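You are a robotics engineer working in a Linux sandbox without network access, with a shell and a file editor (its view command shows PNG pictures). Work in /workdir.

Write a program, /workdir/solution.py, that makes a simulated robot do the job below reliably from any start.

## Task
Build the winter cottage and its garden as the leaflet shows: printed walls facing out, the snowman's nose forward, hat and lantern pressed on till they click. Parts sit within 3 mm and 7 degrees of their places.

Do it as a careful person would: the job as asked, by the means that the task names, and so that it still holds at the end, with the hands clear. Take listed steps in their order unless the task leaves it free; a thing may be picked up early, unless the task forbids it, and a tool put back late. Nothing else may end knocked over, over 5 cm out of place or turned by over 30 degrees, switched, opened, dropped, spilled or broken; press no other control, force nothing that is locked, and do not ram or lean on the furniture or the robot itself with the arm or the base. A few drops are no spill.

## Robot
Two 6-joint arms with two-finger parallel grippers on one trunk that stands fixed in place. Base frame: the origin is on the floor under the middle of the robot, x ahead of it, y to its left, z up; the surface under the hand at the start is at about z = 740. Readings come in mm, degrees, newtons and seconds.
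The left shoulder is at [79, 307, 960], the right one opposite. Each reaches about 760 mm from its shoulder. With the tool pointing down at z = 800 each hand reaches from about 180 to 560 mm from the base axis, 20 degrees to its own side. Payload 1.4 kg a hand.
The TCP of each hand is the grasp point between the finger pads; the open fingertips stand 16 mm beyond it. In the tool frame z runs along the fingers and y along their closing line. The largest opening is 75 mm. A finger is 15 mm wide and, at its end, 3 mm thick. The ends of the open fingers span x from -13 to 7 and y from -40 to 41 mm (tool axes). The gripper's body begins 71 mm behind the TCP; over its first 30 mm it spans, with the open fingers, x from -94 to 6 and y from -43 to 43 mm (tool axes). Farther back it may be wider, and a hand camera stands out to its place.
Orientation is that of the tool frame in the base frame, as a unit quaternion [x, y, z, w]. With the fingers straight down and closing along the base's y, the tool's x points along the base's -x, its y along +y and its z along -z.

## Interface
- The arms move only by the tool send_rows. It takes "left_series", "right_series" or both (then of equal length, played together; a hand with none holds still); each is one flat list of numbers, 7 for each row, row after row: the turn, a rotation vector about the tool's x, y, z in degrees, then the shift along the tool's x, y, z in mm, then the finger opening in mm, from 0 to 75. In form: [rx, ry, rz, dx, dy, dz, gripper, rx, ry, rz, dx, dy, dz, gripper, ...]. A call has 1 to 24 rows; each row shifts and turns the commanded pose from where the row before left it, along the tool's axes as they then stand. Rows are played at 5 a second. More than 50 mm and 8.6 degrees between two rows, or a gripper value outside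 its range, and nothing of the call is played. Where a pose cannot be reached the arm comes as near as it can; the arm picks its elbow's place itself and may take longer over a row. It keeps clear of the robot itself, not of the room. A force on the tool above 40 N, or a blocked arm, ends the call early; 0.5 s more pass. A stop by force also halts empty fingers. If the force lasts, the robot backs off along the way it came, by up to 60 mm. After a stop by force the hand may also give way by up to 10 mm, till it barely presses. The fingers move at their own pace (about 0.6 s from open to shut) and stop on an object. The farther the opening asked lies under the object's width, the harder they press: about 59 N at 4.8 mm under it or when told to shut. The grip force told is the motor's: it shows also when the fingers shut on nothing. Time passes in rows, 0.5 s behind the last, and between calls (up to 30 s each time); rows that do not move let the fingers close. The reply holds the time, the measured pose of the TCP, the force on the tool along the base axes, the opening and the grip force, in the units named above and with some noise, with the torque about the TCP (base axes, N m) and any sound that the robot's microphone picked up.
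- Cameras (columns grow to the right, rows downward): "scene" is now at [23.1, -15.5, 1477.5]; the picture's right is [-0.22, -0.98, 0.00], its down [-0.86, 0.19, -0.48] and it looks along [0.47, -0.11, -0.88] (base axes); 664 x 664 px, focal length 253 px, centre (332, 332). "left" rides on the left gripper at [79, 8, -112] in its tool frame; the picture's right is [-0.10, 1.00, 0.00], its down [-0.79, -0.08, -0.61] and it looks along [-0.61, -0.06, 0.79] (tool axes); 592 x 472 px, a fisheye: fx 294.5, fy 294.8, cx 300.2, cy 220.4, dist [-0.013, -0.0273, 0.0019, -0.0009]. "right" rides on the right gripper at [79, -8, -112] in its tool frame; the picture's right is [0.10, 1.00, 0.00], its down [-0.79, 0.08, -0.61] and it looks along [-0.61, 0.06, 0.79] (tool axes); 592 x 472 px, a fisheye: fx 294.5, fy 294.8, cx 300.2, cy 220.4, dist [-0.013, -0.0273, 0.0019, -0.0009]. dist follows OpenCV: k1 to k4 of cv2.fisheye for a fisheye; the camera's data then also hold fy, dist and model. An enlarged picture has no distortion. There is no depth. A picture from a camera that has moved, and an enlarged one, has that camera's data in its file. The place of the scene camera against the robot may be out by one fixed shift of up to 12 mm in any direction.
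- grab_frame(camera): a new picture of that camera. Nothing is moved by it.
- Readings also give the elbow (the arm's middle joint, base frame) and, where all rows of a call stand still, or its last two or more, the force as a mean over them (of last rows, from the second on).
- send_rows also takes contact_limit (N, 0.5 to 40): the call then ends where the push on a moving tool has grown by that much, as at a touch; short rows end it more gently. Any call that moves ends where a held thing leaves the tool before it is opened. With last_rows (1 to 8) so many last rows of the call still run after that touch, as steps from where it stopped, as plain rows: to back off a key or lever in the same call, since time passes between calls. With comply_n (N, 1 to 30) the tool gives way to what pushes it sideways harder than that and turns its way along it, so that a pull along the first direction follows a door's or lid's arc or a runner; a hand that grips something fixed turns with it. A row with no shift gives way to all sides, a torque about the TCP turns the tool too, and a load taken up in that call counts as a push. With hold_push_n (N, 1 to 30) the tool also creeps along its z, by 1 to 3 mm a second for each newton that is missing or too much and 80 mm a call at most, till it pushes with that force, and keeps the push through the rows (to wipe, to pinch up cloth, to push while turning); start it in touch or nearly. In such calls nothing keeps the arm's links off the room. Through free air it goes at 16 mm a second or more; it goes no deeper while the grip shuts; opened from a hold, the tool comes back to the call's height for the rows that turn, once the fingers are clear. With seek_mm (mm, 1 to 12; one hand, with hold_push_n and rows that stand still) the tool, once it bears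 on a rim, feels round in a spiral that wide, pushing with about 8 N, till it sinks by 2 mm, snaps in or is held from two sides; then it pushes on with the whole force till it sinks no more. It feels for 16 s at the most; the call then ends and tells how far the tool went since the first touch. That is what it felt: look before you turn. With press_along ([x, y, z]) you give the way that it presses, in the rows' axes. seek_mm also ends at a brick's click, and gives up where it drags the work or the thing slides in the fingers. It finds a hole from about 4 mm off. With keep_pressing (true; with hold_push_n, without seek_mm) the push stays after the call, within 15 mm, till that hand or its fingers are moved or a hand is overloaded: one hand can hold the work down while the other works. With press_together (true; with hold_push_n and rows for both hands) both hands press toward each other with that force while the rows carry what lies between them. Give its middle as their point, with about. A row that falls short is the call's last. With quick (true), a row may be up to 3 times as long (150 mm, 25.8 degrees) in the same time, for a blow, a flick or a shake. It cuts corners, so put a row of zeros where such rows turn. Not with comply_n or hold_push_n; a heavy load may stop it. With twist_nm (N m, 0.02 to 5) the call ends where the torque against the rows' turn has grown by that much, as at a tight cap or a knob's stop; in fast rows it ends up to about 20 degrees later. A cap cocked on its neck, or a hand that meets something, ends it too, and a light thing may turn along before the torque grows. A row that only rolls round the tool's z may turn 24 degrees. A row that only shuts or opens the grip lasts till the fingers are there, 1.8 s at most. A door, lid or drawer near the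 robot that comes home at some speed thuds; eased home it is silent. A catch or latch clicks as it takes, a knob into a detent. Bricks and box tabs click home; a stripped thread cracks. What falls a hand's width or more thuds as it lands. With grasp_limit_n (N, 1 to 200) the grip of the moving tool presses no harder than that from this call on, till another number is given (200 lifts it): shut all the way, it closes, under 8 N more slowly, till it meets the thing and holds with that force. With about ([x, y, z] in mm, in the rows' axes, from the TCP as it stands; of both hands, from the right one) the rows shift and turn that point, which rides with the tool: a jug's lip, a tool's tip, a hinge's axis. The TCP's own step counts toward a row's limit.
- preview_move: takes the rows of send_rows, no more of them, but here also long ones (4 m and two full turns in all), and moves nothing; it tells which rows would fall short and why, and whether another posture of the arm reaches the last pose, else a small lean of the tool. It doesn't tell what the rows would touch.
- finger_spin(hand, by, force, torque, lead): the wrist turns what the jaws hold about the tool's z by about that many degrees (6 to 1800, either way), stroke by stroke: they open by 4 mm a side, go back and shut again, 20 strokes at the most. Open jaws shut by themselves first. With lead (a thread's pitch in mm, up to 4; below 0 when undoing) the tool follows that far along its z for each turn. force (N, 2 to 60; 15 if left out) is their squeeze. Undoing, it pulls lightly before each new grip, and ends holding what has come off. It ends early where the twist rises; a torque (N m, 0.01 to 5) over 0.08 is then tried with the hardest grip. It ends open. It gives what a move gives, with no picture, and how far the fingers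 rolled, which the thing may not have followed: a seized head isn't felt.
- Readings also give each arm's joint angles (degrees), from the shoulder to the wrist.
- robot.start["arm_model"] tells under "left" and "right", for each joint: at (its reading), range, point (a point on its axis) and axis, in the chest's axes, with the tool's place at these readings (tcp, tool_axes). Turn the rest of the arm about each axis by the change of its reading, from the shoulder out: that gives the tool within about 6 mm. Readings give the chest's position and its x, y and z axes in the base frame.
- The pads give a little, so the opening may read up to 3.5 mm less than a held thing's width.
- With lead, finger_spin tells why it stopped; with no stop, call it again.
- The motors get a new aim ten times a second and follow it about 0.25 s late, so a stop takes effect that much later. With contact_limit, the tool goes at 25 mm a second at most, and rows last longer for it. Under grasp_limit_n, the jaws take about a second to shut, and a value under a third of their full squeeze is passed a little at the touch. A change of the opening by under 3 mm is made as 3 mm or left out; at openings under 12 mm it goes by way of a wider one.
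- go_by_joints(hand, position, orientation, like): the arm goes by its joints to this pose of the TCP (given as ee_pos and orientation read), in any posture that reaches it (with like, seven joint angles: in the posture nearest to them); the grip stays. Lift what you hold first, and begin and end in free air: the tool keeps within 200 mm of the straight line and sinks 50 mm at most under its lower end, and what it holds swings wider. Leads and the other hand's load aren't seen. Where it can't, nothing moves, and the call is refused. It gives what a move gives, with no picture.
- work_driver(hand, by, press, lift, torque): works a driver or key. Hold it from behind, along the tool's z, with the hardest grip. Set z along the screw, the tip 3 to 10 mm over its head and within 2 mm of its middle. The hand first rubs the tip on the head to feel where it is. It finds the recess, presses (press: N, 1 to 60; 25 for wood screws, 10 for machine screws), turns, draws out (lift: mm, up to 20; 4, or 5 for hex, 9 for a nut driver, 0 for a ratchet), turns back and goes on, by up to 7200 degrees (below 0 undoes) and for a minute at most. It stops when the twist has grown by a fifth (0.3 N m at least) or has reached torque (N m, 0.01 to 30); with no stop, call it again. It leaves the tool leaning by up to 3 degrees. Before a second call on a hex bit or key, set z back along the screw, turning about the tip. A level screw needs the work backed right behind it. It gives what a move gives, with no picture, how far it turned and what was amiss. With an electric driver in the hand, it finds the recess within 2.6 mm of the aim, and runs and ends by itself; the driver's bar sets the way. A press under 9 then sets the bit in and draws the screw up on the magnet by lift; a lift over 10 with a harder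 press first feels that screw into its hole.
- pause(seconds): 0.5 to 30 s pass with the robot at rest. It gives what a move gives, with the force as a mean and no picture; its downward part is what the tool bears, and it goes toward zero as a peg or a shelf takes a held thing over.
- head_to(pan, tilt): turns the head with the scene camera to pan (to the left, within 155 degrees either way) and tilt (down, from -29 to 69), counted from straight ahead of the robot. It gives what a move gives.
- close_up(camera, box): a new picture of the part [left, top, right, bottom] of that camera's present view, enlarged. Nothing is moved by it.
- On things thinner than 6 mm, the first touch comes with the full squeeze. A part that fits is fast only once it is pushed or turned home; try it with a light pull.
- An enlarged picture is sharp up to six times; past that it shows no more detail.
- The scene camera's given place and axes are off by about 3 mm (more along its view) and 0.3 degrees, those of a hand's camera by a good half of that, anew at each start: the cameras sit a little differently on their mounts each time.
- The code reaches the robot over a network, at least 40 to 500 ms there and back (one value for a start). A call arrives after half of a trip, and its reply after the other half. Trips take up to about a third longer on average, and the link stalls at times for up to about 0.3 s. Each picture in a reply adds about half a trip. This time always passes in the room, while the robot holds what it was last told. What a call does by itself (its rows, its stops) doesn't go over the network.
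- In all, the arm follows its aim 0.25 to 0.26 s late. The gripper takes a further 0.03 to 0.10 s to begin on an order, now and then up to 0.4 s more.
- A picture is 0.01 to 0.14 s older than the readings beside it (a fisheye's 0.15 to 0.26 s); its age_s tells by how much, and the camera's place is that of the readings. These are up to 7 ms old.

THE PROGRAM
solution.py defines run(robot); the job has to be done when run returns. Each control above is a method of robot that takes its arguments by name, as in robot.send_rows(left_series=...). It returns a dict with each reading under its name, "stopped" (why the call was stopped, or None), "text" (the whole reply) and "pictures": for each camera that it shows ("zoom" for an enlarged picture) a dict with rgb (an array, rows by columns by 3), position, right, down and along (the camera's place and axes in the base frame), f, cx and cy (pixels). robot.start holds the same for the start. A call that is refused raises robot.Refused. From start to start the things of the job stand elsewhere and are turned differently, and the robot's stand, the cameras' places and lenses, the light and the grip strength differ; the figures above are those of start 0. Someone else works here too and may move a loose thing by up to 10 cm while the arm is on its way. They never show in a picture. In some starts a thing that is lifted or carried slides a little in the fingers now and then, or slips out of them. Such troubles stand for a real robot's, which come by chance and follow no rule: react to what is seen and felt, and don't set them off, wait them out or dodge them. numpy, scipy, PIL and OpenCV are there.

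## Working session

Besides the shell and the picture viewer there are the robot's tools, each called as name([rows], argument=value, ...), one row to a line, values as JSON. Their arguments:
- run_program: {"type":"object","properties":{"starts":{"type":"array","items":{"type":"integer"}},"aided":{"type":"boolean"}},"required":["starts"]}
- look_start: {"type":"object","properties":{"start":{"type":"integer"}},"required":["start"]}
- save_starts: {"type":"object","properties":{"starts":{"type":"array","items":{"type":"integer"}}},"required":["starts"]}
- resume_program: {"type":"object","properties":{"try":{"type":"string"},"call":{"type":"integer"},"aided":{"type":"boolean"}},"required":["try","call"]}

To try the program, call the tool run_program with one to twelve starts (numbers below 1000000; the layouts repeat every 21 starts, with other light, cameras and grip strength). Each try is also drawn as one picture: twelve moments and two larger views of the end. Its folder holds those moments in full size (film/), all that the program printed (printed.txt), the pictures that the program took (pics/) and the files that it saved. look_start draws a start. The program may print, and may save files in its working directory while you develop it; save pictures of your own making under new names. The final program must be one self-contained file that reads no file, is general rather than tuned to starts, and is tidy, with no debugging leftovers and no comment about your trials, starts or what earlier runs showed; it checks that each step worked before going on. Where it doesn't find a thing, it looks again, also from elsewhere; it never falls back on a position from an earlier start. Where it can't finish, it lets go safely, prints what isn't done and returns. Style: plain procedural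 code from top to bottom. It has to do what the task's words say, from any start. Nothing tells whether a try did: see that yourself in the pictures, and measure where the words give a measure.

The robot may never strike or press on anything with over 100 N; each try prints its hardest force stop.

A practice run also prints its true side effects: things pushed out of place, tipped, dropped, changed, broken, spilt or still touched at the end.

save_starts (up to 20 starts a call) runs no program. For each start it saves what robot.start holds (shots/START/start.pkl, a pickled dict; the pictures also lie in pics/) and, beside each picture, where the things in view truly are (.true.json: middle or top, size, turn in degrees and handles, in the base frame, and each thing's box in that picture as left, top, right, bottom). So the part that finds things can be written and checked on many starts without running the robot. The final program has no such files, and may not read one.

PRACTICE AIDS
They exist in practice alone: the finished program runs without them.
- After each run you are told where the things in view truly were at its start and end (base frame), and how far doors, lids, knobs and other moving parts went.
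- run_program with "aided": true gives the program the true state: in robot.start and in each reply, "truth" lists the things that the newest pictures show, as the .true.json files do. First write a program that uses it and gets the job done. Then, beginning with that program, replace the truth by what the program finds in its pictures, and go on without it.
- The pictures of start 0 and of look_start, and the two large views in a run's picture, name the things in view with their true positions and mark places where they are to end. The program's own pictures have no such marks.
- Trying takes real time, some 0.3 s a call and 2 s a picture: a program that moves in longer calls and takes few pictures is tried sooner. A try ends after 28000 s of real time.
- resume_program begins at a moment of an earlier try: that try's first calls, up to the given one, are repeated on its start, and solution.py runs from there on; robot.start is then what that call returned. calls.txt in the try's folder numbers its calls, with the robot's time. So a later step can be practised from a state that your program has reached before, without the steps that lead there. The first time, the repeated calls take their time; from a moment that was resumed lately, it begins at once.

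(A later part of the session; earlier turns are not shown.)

```bash
cd /workdir/dev; cat look.py; cat survey.py
```

```text
# ---------------------------------------------------------------- looking

LOOSENESS = {"roof": ((1, 2.5), (1.5, 1.5, 2)), "snowman head": ((0.5, 0.5), (1, 1, 10))}  # mm and degrees, in its place


def zoom_box(lens, points, least):
    uv = project(lens, points)
    half = np.clip((uv.max(0) - uv.min(0)).max() / 2, least, 200)
    middle = np.clip((uv.max(0) + uv.min(0)) / 2, half, np.array(lens["rgb"].shape[1::-1]) - half)
    return [int(n) for n in np.hstack([middle - half, middle + half])]


def hand_view(cell, arm, points=None):
    """What a hand's camera sees: all of it, or enlarged round these points."""
    hand, T = arm["hand"], camera_pose(arm)
    if points is None:
        picture = cell["robot"].grab_frame(camera=hand)["pictures"][hand]
    else:
        box = zoom_box(dict(arm["lens"], T=T), points, 50)
        picture = cell["robot"].close_up(camera=hand, box=box)["pictures"]["zoom"]
    view = dict(make_view(picture), T=T)
    if "wood" in arm:
        view["wood"] = arm["wood"]
    return view


def hand_screens(cell, arm, with_load=True):
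    T = tool_pose(arm)
    screens = [(hand_shape(arm["hand"], arm["width"] + 0.5), T, 1.5), (PLATE, np.eye(4), 5)]
    if arm["holds"] and with_load:
        thing = cell["things"][arm["holds"]]
        screens.append((thing["form"], T @ thing["grip"], 2.0))
    return screens


def around(form, T, margin):
    """Points that span a shape with a margin."""
    low, high = form["corners"].min(0) - margin, form["corners"].max(0) + margin
    return apply(T, box(*np.stack([low, high], 1).ravel()))


def move_board(cell, name, T):
    """Gives a board a new place on the table, and with it all that stands in it."""
    T = pose(turn("z", heading(T)), (T[0, 3], T[1, 3], TABLE + BOARDS[name]))
    change = T @ inv(cell["things"][name]["T"])
    for other, thing in standing(cell).items():
        if other == name or thing["on"] == name:
            thing["T"] = T if other == name else change @ thing["T"]


def board_marks(cell, name, screens):
    """The edges that show where a board is: its own, and those of the parts that wait in the rack or the holder."""
    members = [other for other, thing in standing(cell).items() if other == name or name != "base" and thing["on"] == name]
    screens = screens_of(cell, members, 1.5) + screens
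    back = inv(cell["things"][name]["T"])
    members = [(cell["things"][other]["form"], back @ cell["things"][other]["T"]) for other in members]

    def marks(view, T):
        placed = [(form, T @ P, -0.2) for form, P in members]
        return np.vstack([visible_marks(form, P, view["T"][:3, 3], screens + placed[:k] + placed[k + 1:])
                          for k, (form, P, _) in enumerate(placed)])
    return marks


def sight_board(cell, arm, views, name, pivot, tries=3):
    """Finds a board in the hand's pictures, and shares what is amiss between the board and the arm's errors.

    The later tries allow for more: that the arm is known less well, and that the board has been shifted.
    """
    board, marks, known = cell["things"][name], board_marks(cell, name, hand_screens(cell, arm)), arm["doubt"]
    loose = np.diag((0.12 * ERRORS) ** 2)
    loose[PASSING, PASSING] = 0.28 ** 2 * np.eye(6)
    plans = [(0, 0.25, 0.05), (1, 0.25, 0.05)] if name == "base" else [(0, 1.2, 0.4), (0, 6, 2)]
    for loosened, shift, angle in (plans + [(1, 12, 3)])[:tries]:
        arm["doubt"], own = known + loosened * loose, spread((shift, shift, 0.15), (0.05, 0.05, angle))
        before = camera_doubt(arm, pivot) + own
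        found = fit(views, marks, board["T"], pivot, 2 * before)
        trace_board(name, found, arm, views, marks, pivot)
        if found["count"] < 12:
            arm["doubt"] = known
            return True
        if found["share"] > 0.55 - 0.07 * loosened and found["surprise"] < 3.2:
            break
    else:
        arm["doubt"] = known
        return False
    for last in (False, True):
        if last:
            found = fit(views, marks, board["T"], pivot, before, False)
        doubt = arm["doubt"]
        learn_errors(arm, pivot, own, found)
        arm["doubt"] = arm["doubt"] if last else doubt
        move_board(cell, name, shifted(board["T"], pivot, own @ np.linalg.solve(before, found["twist"])))
        for view in views:
            view["T"] = camera_pose(arm)
    return True


def sight_boards(cell, arm, view, pivot):
    """Takes the camera's bearings from the board that a picture shows best."""
    counts = {}
    for name in BOARDS:
        marks = board_marks(cell, name, hand_screens(cell, arm))(view, cell["things"][name]["T"])
        counts[name] = in_picture(view, project(view, marks[:, :3])).sum()
    name = max(counts, key=lambda name: counts[name] * (3 if name == "base" else 1))
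    if counts[name] > 70:
        sight_board(cell, arm, [view], name, pivot, 1)


def sight_thing(cell, arm, view, name, T, doubt):
    """Fits a standing thing to a hand's picture, starting at T."""
    form = cell["things"][name]["form"]
    screens = screens_of(cell, [name]) + hand_screens(cell, arm)
    found = fit_shape([view], form, T, doubt, screens)
    found["colour"] = colour_match(view, form, found["T"], screens)[0]
    trace(name, found, [view], form, found["T"], screens)
    return found


def sight_seated(cell, arm, name, on, place, rise):
    """Fits a part to its place in a board or on a pin; it may lean, and stand too high by about so many mm.

    Returns the fit, or None if the board itself isn't where it was thought.
    """
    thing = cell["things"][name]
    if not sight_board(cell, arm, [hand_view(cell, arm)], on if on in BOARDS else "base", pose_on(cell, on, place)[:3, 3]):
        return None
    T = pose_on(cell, on, place)
    shift, angles = LOOSENESS.get(thing["kind"], ((0.4, 0.3), (2, 0.5, 0.3)) if thing["kind"] in FLAT else ((0.5, 0.5), 1))
    swing = carried(np.eye(6), T[:3, 3], middle_of(thing, T))
    close = hand_view(cell, arm, around(thing["form"], T, 9))
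    turned = by_its_nose(close, T) if name == "snowman head" else None
    T = T if turned is None else turned
    found = sight_thing(cell, arm, close, name, T, swing @ spread(shift + (rise,), angles, T[:3, :3]) @ swing.T)
    if found["share"] < 0.5 and thing["kind"] in HOLES:
        leaning = sight_thing(cell, arm, close, name, T, swing @ spread((1.5, 1.5, 3), (10, 10, 0.1)) @ swing.T)
        found = leaning if leaning["share"] > max(0.55, found["share"] + 0.15) else found
    found["shows"] = found["count"] >= 12 and (found["share"] > 0.4 or found["share"] > 0.3 and found["colour"] > 0.5)
    return found


def worth_of(found):
    return found["colour"] * (0.2 + found["share"])


def sight_loose(cell, arm, name):
    """Looks at a part that lies loose. Tells whether it is about as thought; if not, it is looked for nearby.

    One that has fallen may lean on something, so it takes two looks to know its pose.
    """
    thing, wide = cell["things"][name], hand_view(cell, arm)
    form, known = thing["form"], thing["doubt"]
    sight_boards(cell, arm, wide, middle_of(thing))
    screens = screens_of(cell, [name]) + hand_screens(cell, arm)
    if covered(screens, wide["T"][:3, 3], apply(thing["T"], form["skin"][::5, :3])).mean() > 0.75:
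        say("HIDDEN", name)
        return False
    near = match_near(wide, form, [match_near(wide, form, [thing["T"]], 9, screens)[1]], 2.4, screens)[1]
    upright = abs(near[2, 2]) > 0.999
    close = hand_view(cell, arm, around(form, near, 9))
    doubt = spread((3, 3, 0.2), (0.3, 0.3, 0.1 if thing["kind"] in ROUND and upright else 6))
    if thing["fallen"] and not upright:
        doubt = spread(4, 7) if known is None else known + spread(1, 1)
    doubt = doubt + 0.5 * camera_doubt(arm, middle_of(thing, near))
    found = max((sight_thing(cell, arm, close, name, T, doubt) for T in (near, thing["T"])), key=worth_of)
    turned = by_its_nose(close, found["T"]) if name == "snowman head" and near[2, 2] > 0.99 else found["T"]
    if turned is not None and apart(thing, turned, found["T"])[2] > 5:
        found = sight_thing(cell, arm, close, name, turned, doubt)
    if found["share"] < 0.5 or worth_of(found) < 0.3:
        score, other, on = max((find_part(cell, view, name, hand_screens(cell, arm)) for view in (close, wide)),
                               key=lambda entry: entry[0])
        say("other", name, "%.2f against %.2f" % (score, worth_of(found)), None if other is None else apart(thing, found["T"], other).round())
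        if score > max(worth_of(found) + 0.05, 0.2):
            _, shift, angle = apart(thing, found["T"], other)
            if shift < 5 and angle < 12:
                found = sight_thing(cell, arm, close, name, other, doubt)
            elif shift < 135:
                thing.update(T=other, on=on, sure=False, doubt=None)
                return False
    if found["share"] < 0.35 or worth_of(found) < (0.08 if found["share"] > 0.62 else 0.2):
        forget(thing)
        return False
    settled = upright or known is not None or not thing["fallen"]
    thing.update(T=found["T"], haunts=[], doubt=2 * found["cov"], sure=settled and (thing["sure"] or turned is not None))
    return thing["sure"]


def sight_part(cell, arm, name):
    """Looks at a part from the hand over it and corrects its place. Tells whether it is about where it was thought."""
    thing = cell["things"][name]
    if thing["on"] is None:
        return sight_loose(cell, arm, name)
    board = thing["on"]
    found = sight_seated(cell, arm, name, board, inv(cell["things"][board]["T"]) @ thing["T"], 0.4)
    if found is None:
        find_board_again(cell, board)
    elif found["shows"]:
        thing.update(T=found["T"], unseen=0)
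        return True
    else:
        thing["unseen"] += 1
        if thing["unseen"] % 3 == 0:
            forget(thing)
    return False


def sight_load(cell, arm, view, wary):
    """Fits the held part to a picture: where it was gripped, or else where it may have slid to."""
    thing, T = cell["things"][arm["holds"]], tool_pose(arm)
    screens = screens_of(cell) + hand_screens(cell, arm, False)
    pinch, start = apply(T, (0, 0, thing["pad"])), T @ thing["gripped"]
    askew = 1.5 if thing["kind"] in BALLS else 0.7
    spin = spread(0, (0, 0, 10 * (arm["holds"] == "snowman head")), start[:3, :3])
    fits = []
    for shift, angle in (((1, 0.6, 1), (askew, 1.5, askew)), ((4, 0.8, 4), (2 * askew, 8, 2 * askew))):
        found = fit([view], lambda _, now: visible_marks(thing["form"], now, view["T"][:3, 3], screens),
                    start, pinch, spread(shift, angle, T[:3, :3]) + spin)
        trace("held " + arm["holds"], found, [view], thing["form"], found["T"], screens)
        fits.append(found)
        if found["share"] > max(0.55, 0.85 * thing["showed"]) and found["surprise"] < 3 and not wary:
            break
    slid = fits[-1]["share"] > fits[0]["share"] + (0.03 if wary else 0.2)
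    if fits[slid]["share"] > 0.35:
        if slid != thing["slid"]:
            say("SLID", slid)
            thing.update(slid=slid, trim=np.zeros(3), touches=0)
        thing.update(grip=pose(None, thing["trim"]) @ inv(T) @ fits[slid]["T"], showed=fits[slid]["share"])


# ---------------------------------------------------------------- surveying and searching

def scene_views(cell):
    """The table as the head sees it with the arms out of the way: enlarged piece by piece, and whole."""
    park(cell)
    wide = make_view(cell["robot"].grab_frame(camera="scene")["pictures"]["scene"])
    tiles = []
    for x in (580, 310):
        for y in (260, -60, -380):
            box = zoom_box(wide, [(x, y, 750)], 0.25 * wide["f"])
            tiles.append(make_view(cell["robot"].close_up(camera="scene", box=box)["pictures"]["zoom"]))
    views = mosaic(tiles), wide
    for view in views:
        view["T"] = cell["level"] @ view["T"]
    return views


def survey(cell):
    """Finds the boards, the leaflet and the loose parts. The base, level on the table, sets the frame for all."""
    cell.update(things={}, level=np.eye(4))
    view, wide = scene_views(cell)
    T = find_base(cell, view)
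    if T is None:
        return False
    eye = view["T"][:3, 3]
    level = pose(turn("z", heading(T)), eye + (T[:3, 3] - eye) * (TABLE + BOARDS["base"] - eye[2]) / (T[2, 3] - eye[2]))
    cell["level"] = level @ inv(T)
    view["T"], wide["T"] = cell["level"] @ view["T"], cell["level"] @ wide["T"]
    add_thing(cell, "base", "base", level)
    if not (find_rack(cell, view) and find_holder(cell, view)):
        return False
    find_leaflet(cell, wide)
    for name in LOOSE:
        add_thing(cell, name, name, None)
        score, T, on = find_part(cell, view, name)
        say("survey", name, round(score, 2), on, None if T is None else T[:3, 3].round())
        if score > 0.2:
            usual = abs(T[2, 2] - np.cos(np.radians(RESTS[name][2][0][1]))) < 0.2
            cell["things"][name].update(T=T, on=on, sure=score > 0.42 and usual and name != "snowman head")
    sides = np.hstack([apply(thing["T"], thing["form"]["corners"])[:, 1]
                       for name, thing in standing(cell).items() if thing["sure"] or name not in LOOSE])
    cell["band"] = sides.min() - 25, sides.max() + 25
    cell["front"] = find_front(view, cell["band"])
    return True


def viewpoints(cell, arm, point, distances, offsets=((0, 0),)):
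    """Tool poses from which a hand's camera sees a point, with room under the hand, and their costs."""
    bearing = np.degrees(np.arctan2(point[1] - 300 * SIDE[arm["hand"]], point[0] - 60))
    poses = np.array([pose(R, point - far * R @ (-0.3, 0, 0.95) + turn("z", bearing) @ (ahead, aside, 0))
                      for spin in range(-120, 121, 30) for lean in (-15, 0, 15, 30) for roll in (-25, 0, 25)
                      for R in [turn("z", bearing + spin) @ turn("y", -lean) @ turn("x", roll) @ DOWN]
                      for far in distances for ahead, aside in offsets])
    return poses, pose_costs(arm, lifted(poses, -25), 75, room_maps(cell)) + strain(arm, lifted(poses, 10))


def calibrate(cell, arm):
    """Looks at the base from several postures, to learn how the arm's links stand off their motors."""
    base, used = cell["things"]["base"]["T"][:3, 3], np.zeros((0, 6))
    offsets = [(ahead, aside) for ahead in (-110, -40, 40) for aside in (-70, 70)]
    park(cell, arm)
    for k in range(5):
        poses, costs = viewpoints(cell, arm, base + (0, 0, 10), (140, 190), offsets)
        joints = inverse(arm["hand"], poses) / (15, 15, 20, 20, 20, 45)
        worth = -costs if k == 0 else np.linalg.norm(joints[:, None] - used, axis=2).min(1) - 0.25 * costs
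        used = np.vstack([used, joints[worth.argmax()]])
        travel(cell, arm, poses[worth.argmax()], 75)
        view = hand_view(cell, arm)
        if sight_board(cell, arm, [view], "base", base) and "wood" not in arm:
            arm["wood"] = wood_colour(view)


def look_at(cell, points, distances, eyes):
    """Takes a hand to where its camera sees these points best, away from the places in eyes. Returns the arm or None."""
< truncated lines 306-311 >
... 3, True)
            again = sum(np.exp(-(np.linalg.norm(eye - other) / 90) ** 2) for other in eyes)
            way = np.linalg.norm(eye - points.mean(0)) / 60 + np.linalg.norm(eye - camera_pose(arm)[:3, 3]) / 400
            choices.append((0.4 * costs[k] + 12 * unseen.mean() + 8 * again + way, arm, poses[k]))
    cost, arm, T = min(choices, key=lambda choice: choice[0])
    if not np.isfinite(cost):
        return None
    park(cell, arm)
    eyes.append((T @ arm["seat"])[:3, 3])
    return arm if travel(cell, arm, T, 75) else None


def look_at_part(cell, name, eyes):
    thing = cell["things"][name]
    marks = thing["form"]["marks"][:, :3]
    return look_at(cell, apply(thing["T"], marks[::1 + len(marks) // 60]), (70, 110, 160), eyes)


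def confirm(cell, name):
    """Looks at a part from close by, and again where it then seems to be. Tells whether its place is known."""
    thing, eyes = cell["things"][name], []
    for _ in range(4):
        arm = None if thing["T"] is None else look_at_part(cell, name, eyes)
        if arm and sight_part(cell, arm, name):
            side = middle_of(thing)[1]
            cell["band"] = min(cell["band"][0], side - 45), max(cell["band"][1], side + 45)
            return True
    if thing["T"] is not None:
        forget(thing)
    return False


def search(cell, name):
    """Looks for a part: where it may have stuck, from the head, then by the hands from place to place."""
    thing = cell["things"][name]
    while thing["haunts"]:
        on, place = thing["haunts"].pop()
        thing.update(T=pose_on(cell, on, place), on=on if on in BOARDS else "base", unseen=1)
        if confirm(cell, name):
            return True
    last = (cell["front"], 0, TABLE) if thing["last"] is None else middle_of(thing, thing["last"]) * (1, 1, 0) + (0, 0, TABLE)
    places = grid(cell["front"] + 10, 700, cell["band"][0] + 70, cell["band"][1], 170, TABLE).reshape(-1, 3)
    for place in [None, last] + sorted(places, key=lambda p: np.linalg.norm((p - last) * (2, 1, 1))):
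        if place is None:
            view, screens = scene_views(cell)[0], []
        else:
            arm = look_at(cell, ring(55, TABLE + 25, 12, place[:2]), (130, 180), [])
            if arm is None:
                continue
            view, screens = hand_view(cell, arm), hand_screens(cell, arm)
            sight_boards(cell, arm, view, np.array(place))
        score, T, on = find_part(cell, view, name, screens)
        say("search", name, place, round(score, 2), T if T is None else T[:3, 3], on)
        if score > 0.16:
            thing.update(T=T, on=on, sure=False, doubt=None)
            if confirm(cell, name):
                return True
    return False


def find_board_again(cell, name):
    """Looks from the head for a board that isn't where it was thought."""
    view, T = scene_views(cell)[0], cell["things"][name]["T"]
    marks = board_marks(cell, name, [])
    fits = [fit([view], marks, pose(None, shift) @ T, T[:3, 3] + shift, spread((22, 22, 0.3), (0.1, 0.1, 9)))
            for shift in grid(-90, 90, -90, 90, 45).reshape(-1, 3)]
    T = max(fits, key=lambda found: found["share"])["T"]
    found = fit([view], marks, T, T[:3, 3], spread((3, 3, 0.3), (0.1, 0.1, 1.5)))
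    say("search", name, round(found["share"], 2), (found["T"] - cell["things"][name]["T"])[:3, 3])
    if found["share"] > 0.5:
        move_board(cell, name, found["T"])


# ---------------------------------------------------------------- what stands where

BOARDS = {"base": 18, "rack": 16, "holder": 12}
HOLDER_DEPTH = 7
RESTS = {  # the telling colour, the size of its blob, and the ways a part may rest: its turn about x and about y
    "tea light": ("white", 36, [(0, 0), (0, 90), (0, 135)]),
    "roof": ("purple", 90, [(0, 0), (90, 0), (0, 135)]),
    "green tree": ("green", 34, [(0, 0), (0, 99)]), "teal tree": ("teal", 30, [(0, 0), (0, 99)]),
    "gold tree": ("gold", 24, [(0, 0), (0, 102)]),
    "snowman body": ("red", 14, [(0, 0), (0, 77)]), "lamp post": ("black", 18, [(0, 0), (0, 92)]),
    "lantern": ("yellow", 14, [(0, 83), (0, 0)]),
    "snowman head": ("white", 22, [(0, 0), (0, 180), (0, 90), (-90, 0)]),
    "hat": ("black", 18, [(0, 0), (0, 180), (0, 106)]),
    "gate post": ("red", 20, [(0, 90), (0, 0)]), "fence": ("white", 40, [(90, 0), (-90, 0)]),
    "side wall": ("blue", 55, [(-90, 0)]), "door gable": ("blue", 70, [(-90, 0)]),
    "window gable": ("blue", 70, [(-90, 0)])}
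LOOSE = ("roof", "green tree", "teal tree", "snowman body", "tea light", "gold tree", "snowman head", "lamp post",
         "lantern", "hat")
WALLS = ("side wall", "door gable", "window gable")
BALLS = ("snowman head", "snowman body")
ROUND = ("tea light", "green tree", "teal tree", "gold tree", "snowman body", "lamp post", "lantern", "hat")


def add_thing(cell, name, kind, T, on=None):
    cell["things"][name] = {"kind": kind, "form": cell["forms"][kind], "T": T, "on": on, "home": T, "last": T, "done": False,
                            "failed takes": [], "failed puts": [], "failed stops": [], "haunts": [], "not at": [],
                            "unseen": 0, "sure": False, "fallen": False, "doubt": None}


def standing(cell, but=()):
    """The things whose place is known and that no hand holds."""
    return {name: thing for name, thing in cell["things"].items()
            if name not in but and thing["T"] is not None and thing["on"] not in SIDE}


def screens_of(cell, but=(), margin=1.0):
    return [(thing["form"], thing["T"], -0.2 if name in BOARDS else margin)
            for name, thing in standing(cell, but).items()]


def ground(cell, points):
    """The height of the table or board under each point."""
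    z = np.full(np.shape(points)[:-1], TABLE)
    for name, thing in standing(cell).items():
        if name in BOARDS:
            local = np.abs(apply(inv(thing["T"]), points)[..., :2])
            z = np.where((local < thing["form"]["corners"].max(0)[:2]).all(-1), thing["T"][2, 3], z)
    return z


def at_rest(form, R, z):
    return pose(R, (0, 0, z - (form["corners"] @ R[2]).min()))


def on_table(cell, view, spot, size, screens):
    """Whether a spot lies on a board or amid this table's wood, rather than on the leaflet or at a neighbour's."""
    if ground(cell, spot) > TABLE:
        return True
    around = ring(min(0.6 * size + 12, 50), spot[2], 36, spot[:2])
    around = around[~covered(screens, view["T"][:3, 3], around) & in_picture(view, project(view, around))]
    return size > 50 or len(around) > 8 and np.mean(likeness(view, around[None], ["wood"]) > 0.3) > 0.5


def at_hole(cell, view, spot):
    """Whether the line of sight through a spot ends in one of the base's dark holes."""
    T, eye = cell["things"]["base"]["T"], view["T"][:3, 3]
    end = apply(inv(T), eye + (spot - eye) * (T[2, 3] - eye[2]) / (spot[2] - eye[2]))
    return np.linalg.norm(np.array(list(HOLES.values()) + GATE) - end[:2], axis=1).min() < 8


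def overlaps(cell, name, T):
    """Whether a part at T would reach into another one."""
    points = apply(T, cell["things"][name]["form"]["skin"][:, :3])
    return any(np.mean(distance_to(other["form"]["solids"], apply(inv(other["T"]), points)) < -1) > 0.08
               for other in standing(cell, [name] + list(BOARDS)).values() if other["sure"] or other["on"])


def middle_of(thing, T=None):
    return apply(thing["T"] if T is None else T, thing["form"]["centre"])


def trust(thing, T):
    """A factor that falls with each close look that didn't find the part about there."""
    return 0.55 ** sum(np.linalg.norm((middle_of(thing, T) - place)[:2]) < 14 for place in thing["not at"])


def forget(thing):
    """Notes that a part isn't where it was thought."""
    thing["not at"].append(middle_of(thing))
    thing.update(last=thing["T"], T=None, on=None, doubt=None, fallen=thing["fallen"] or thing["on"] is not None)


def resting_poses(cell, view, name, spot, level, screens):
    """The ways in which a part may rest with its telling colour at a spot: (score, pose, None, how likely that is)."""
    thing = cell["things"][name]
    form, (material, size, rests) = thing["form"], RESTS[thing["kind"]]
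    reach, found = max(size, form["radius"]), []
    for k, (a, b) in enumerate(rests):
        start = at_rest(form, turn("x", a) @ turn("y", b), spot[2] - level)
        upright = thing["kind"] in ROUND and abs(start[2, 2]) > 0.99
        yaws = [0] if upright else range(0, 360, 20)
        tries = [match_near(view, form, [onto_spot(view, form, material, pose(turn("z", yaw)) @ start, spot)],
                            0.25 * reach, screens) for yaw in yaws]
        order = np.argsort([-score for score, _ in tries])
        other_way = [i for i in order if thing["fallen"] and 4 < abs(i - order[0]) < 14]
        for _, T in [tries[i] for i in [order[0]] + other_way[:1]]:
            poses = [shifted(T, apply(T, form["centre"]), np.radians([0, 0, 0, 0, 0, angle])) for angle in (0, -7, 7)]
            score, T = match_near(view, form, poses[:len(yaws)], 0.08 * reach, screens)
            T[2, 3] += ground(cell, apply(T, form["centre"])) + level - spot[2]
            found.append((score, T, None, 0.75 if (upright if thing["fallen"] else k > 0) else 1.0))
    return found


def find_part(cell, view, name, screens=()):
    """Looks for a part all over a view: (score, pose, what it stands in). Only one that fell may lie on the base."""
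    thing = cell["things"][name]
    form, (material, size, rests) = thing["form"], RESTS[thing["kind"]]
    screens = list(screens) + screens_of(cell, [name], 2.0)
    patch = form["skin"][form["materials"] == material, :3].mean(0)
    level = apply(at_rest(form, turn("x", rests[0][0]) @ turn("y", rests[0][1]), 0), patch)[2]
    limit = np.inf if thing["fallen"] and material != "white" else TABLE + BOARDS["base"]
    spots = colour_spots(view, material, size, lambda p: (ground(cell, p) + level) * (ground(cell, p) < limit), screens, 30)
    spots = [spot for spot in spots
             if on_table(cell, view, spot, size, screens) and not (material == "black" and at_hole(cell, view, spot))]
    found = [entry for spot in spots[:4 + len(thing["not at"])] for entry in resting_poses(cell, view, name, spot, level, screens)]
    if thing["kind"] in HOLES:
        for x, y in HOLDER_HOLES:
            T = cell["things"]["holder"]["T"] @ pose(None, (x, y, -HOLDER_DEPTH))
            found.append(match_near(view, form, [T], 1.5, screens) + ("holder", 1.2))
    judged = [(0.0, None, None)]
    for score, T, on, habit in sorted(found, key=lambda entry: -entry[0] * entry[3] * trust(thing, entry[1]))[:6]:
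        if score > max(0.15, judged[0][0]):
            tilt, rise = (0.2, 0.3) if abs(T[2, 2]) > 0.99 else (6, 2) if thing["fallen"] else (2, 0.3)
            edges = fit_shape([view], form, T, spread((2.5, 2.5, rise), (tilt, tilt, 6)), screens)
            score = colour_match(view, form, edges["T"], screens)[0] * (0.2 + edges["share"]) * habit * trust(thing, T)
            score *= 0.4 if overlaps(cell, name, edges["T"]) else 1
            judged = sorted(judged + [(score, edges["T"], on)], key=lambda entry: -entry[0])
    return judged[0]


def by_its_nose(view, T):
    """An upright head at T, turned to where the picture shows its nose; None if the nose doesn't show."""
    poses = T @ np.array([pose(turn("z", angle)) for angle in range(0, 360, 3)])
    orange = likeness(view, placed(poses, np.array([(0, -r, 8.3) for r in (12, 13, 14, 15)])), ["orange"]).mean(1)
    orange = gaussian_filter1d(orange, 1.2, mode="wrap")
    say("nose %.2f median %.2f turn %d" % (orange.max(), np.median(orange), 3 * orange.argmax()))
    return poses[orange.argmax()] if orange.max() > np.median(orange) + 0.25 else None


def find_base(cell, view):
    form = cell["forms"]["base"]
    score, T = find_board(view, form, "snow", 150, (0, 0, 0), TABLE + BOARDS["base"], range(0, 360, 10))
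    if T is None:
        return None
    fits = [fit_shape([view], form, T @ pose(turn("z", a)), spread(8, (0.3, 0.3, 3))) for a in (0, 180)]
    best = fit_shape([view], form, max(fits, key=lambda f: f["share"])["T"], spread(8, (0.3, 0.3, 1)), search=False)
    return best["T"] if best["share"] > 0.5 else None


def find_rack(cell, view):
    """Finds the rack, and tells the walls in it apart by their prints."""
    forms = cell["forms"]
    kinds = ["side wall", "side wall", "door gable", "window gable"] + ["fence"] * 4
    slots = [pose(None, (x, y, 0)) for x, y in RACK_SLOTS]
    filled = joined([(forms["rack"], np.eye(4))] + [(forms[kind], T) for kind, T in zip(kinds, slots)])
    score, T = find_board(view, filled, "blue", 100, (-52, 10, 35), TABLE + BOARDS["rack"], range(-140, -39, 10))
    if T is None:
        return False
    T = fit_shape([view], filled, T, spread((5, 5, 0.3), (0.2, 0.2, 2)))["T"]
    add_thing(cell, "rack", "rack", T)
    for i, slot in enumerate(slots):
        if i < 4:
            screens = screens_of(cell)
            kinds[i] = max(WALLS, key=lambda kind: colour_match(view, forms[kind], T @ slot, screens)[0]
                           + 0.25 * (kind == kinds[i]))
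        number = " %d" % kinds[:i + 1].count(kinds[i]) if kinds[i] in ("side wall", "fence") else ""
        add_thing(cell, kinds[i] + number, kinds[i], T @ slot, "rack")
    return all(name in cell["things"] for name in ("door gable", "window gable", "side wall 2"))


def find_holder(cell, view):
    forms = cell["forms"]
    holes = [pose(None, (x, y, -HOLDER_DEPTH)) for x, y in HOLDER_POSTS]
    filled = joined([(forms["holder"], np.eye(4))] + [(forms["gate post"], T) for T in holes])
    anchor = HOLDER_POSTS[0] + (18,)
    score, T = find_board(view, filled, "red", 20, anchor, TABLE + BOARDS["holder"], range(-170, -9, 8))
    if T is not None:
        T = fit_shape([view], filled, T, spread((2, 2, 0.3), (0.2, 0.2, 2.5)))["T"]
        add_thing(cell, "holder", "holder", T)
        for i, hole in enumerate(holes):
            add_thing(cell, "gate post %d" % (i + 1), "gate post", T @ hole, "holder")
    return T is not None


def find_front(view, band):
    """How far ahead the table begins."""
    points = grid(150, 450, *band, 5, TABLE)
    wood = cv2.erode((likeness(view, points, ["wood"]) > 0.3).astype(np.uint8), np.ones((3, 3)))
    return np.percentile(points[wood.argmax(0), 0, 0], 75)


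def find_leaflet(cell, view):
    form, screens = cell["forms"]["leaflet"], screens_of(cell)
    back = apply(cell["things"]["base"]["T"], cell["forms"]["base"]["corners"])[:, 0].max()
    fits = [fit_shape([view], form, pose(turn("z", -93), (back + x, y, TABLE)), spread((25, 30, 0.5), (0.5, 0.5, 6)), screens)
            for x in (50, 120) for y in (-160, -90, -20, 50)]
    T = max(fits, key=lambda found: found["share"])["T"]
    add_thing(cell, "leaflet", "leaflet", fit_shape([view], form, T, spread((8, 8, 0.5), (0.5, 0.5, 2)), screens)["T"])
```

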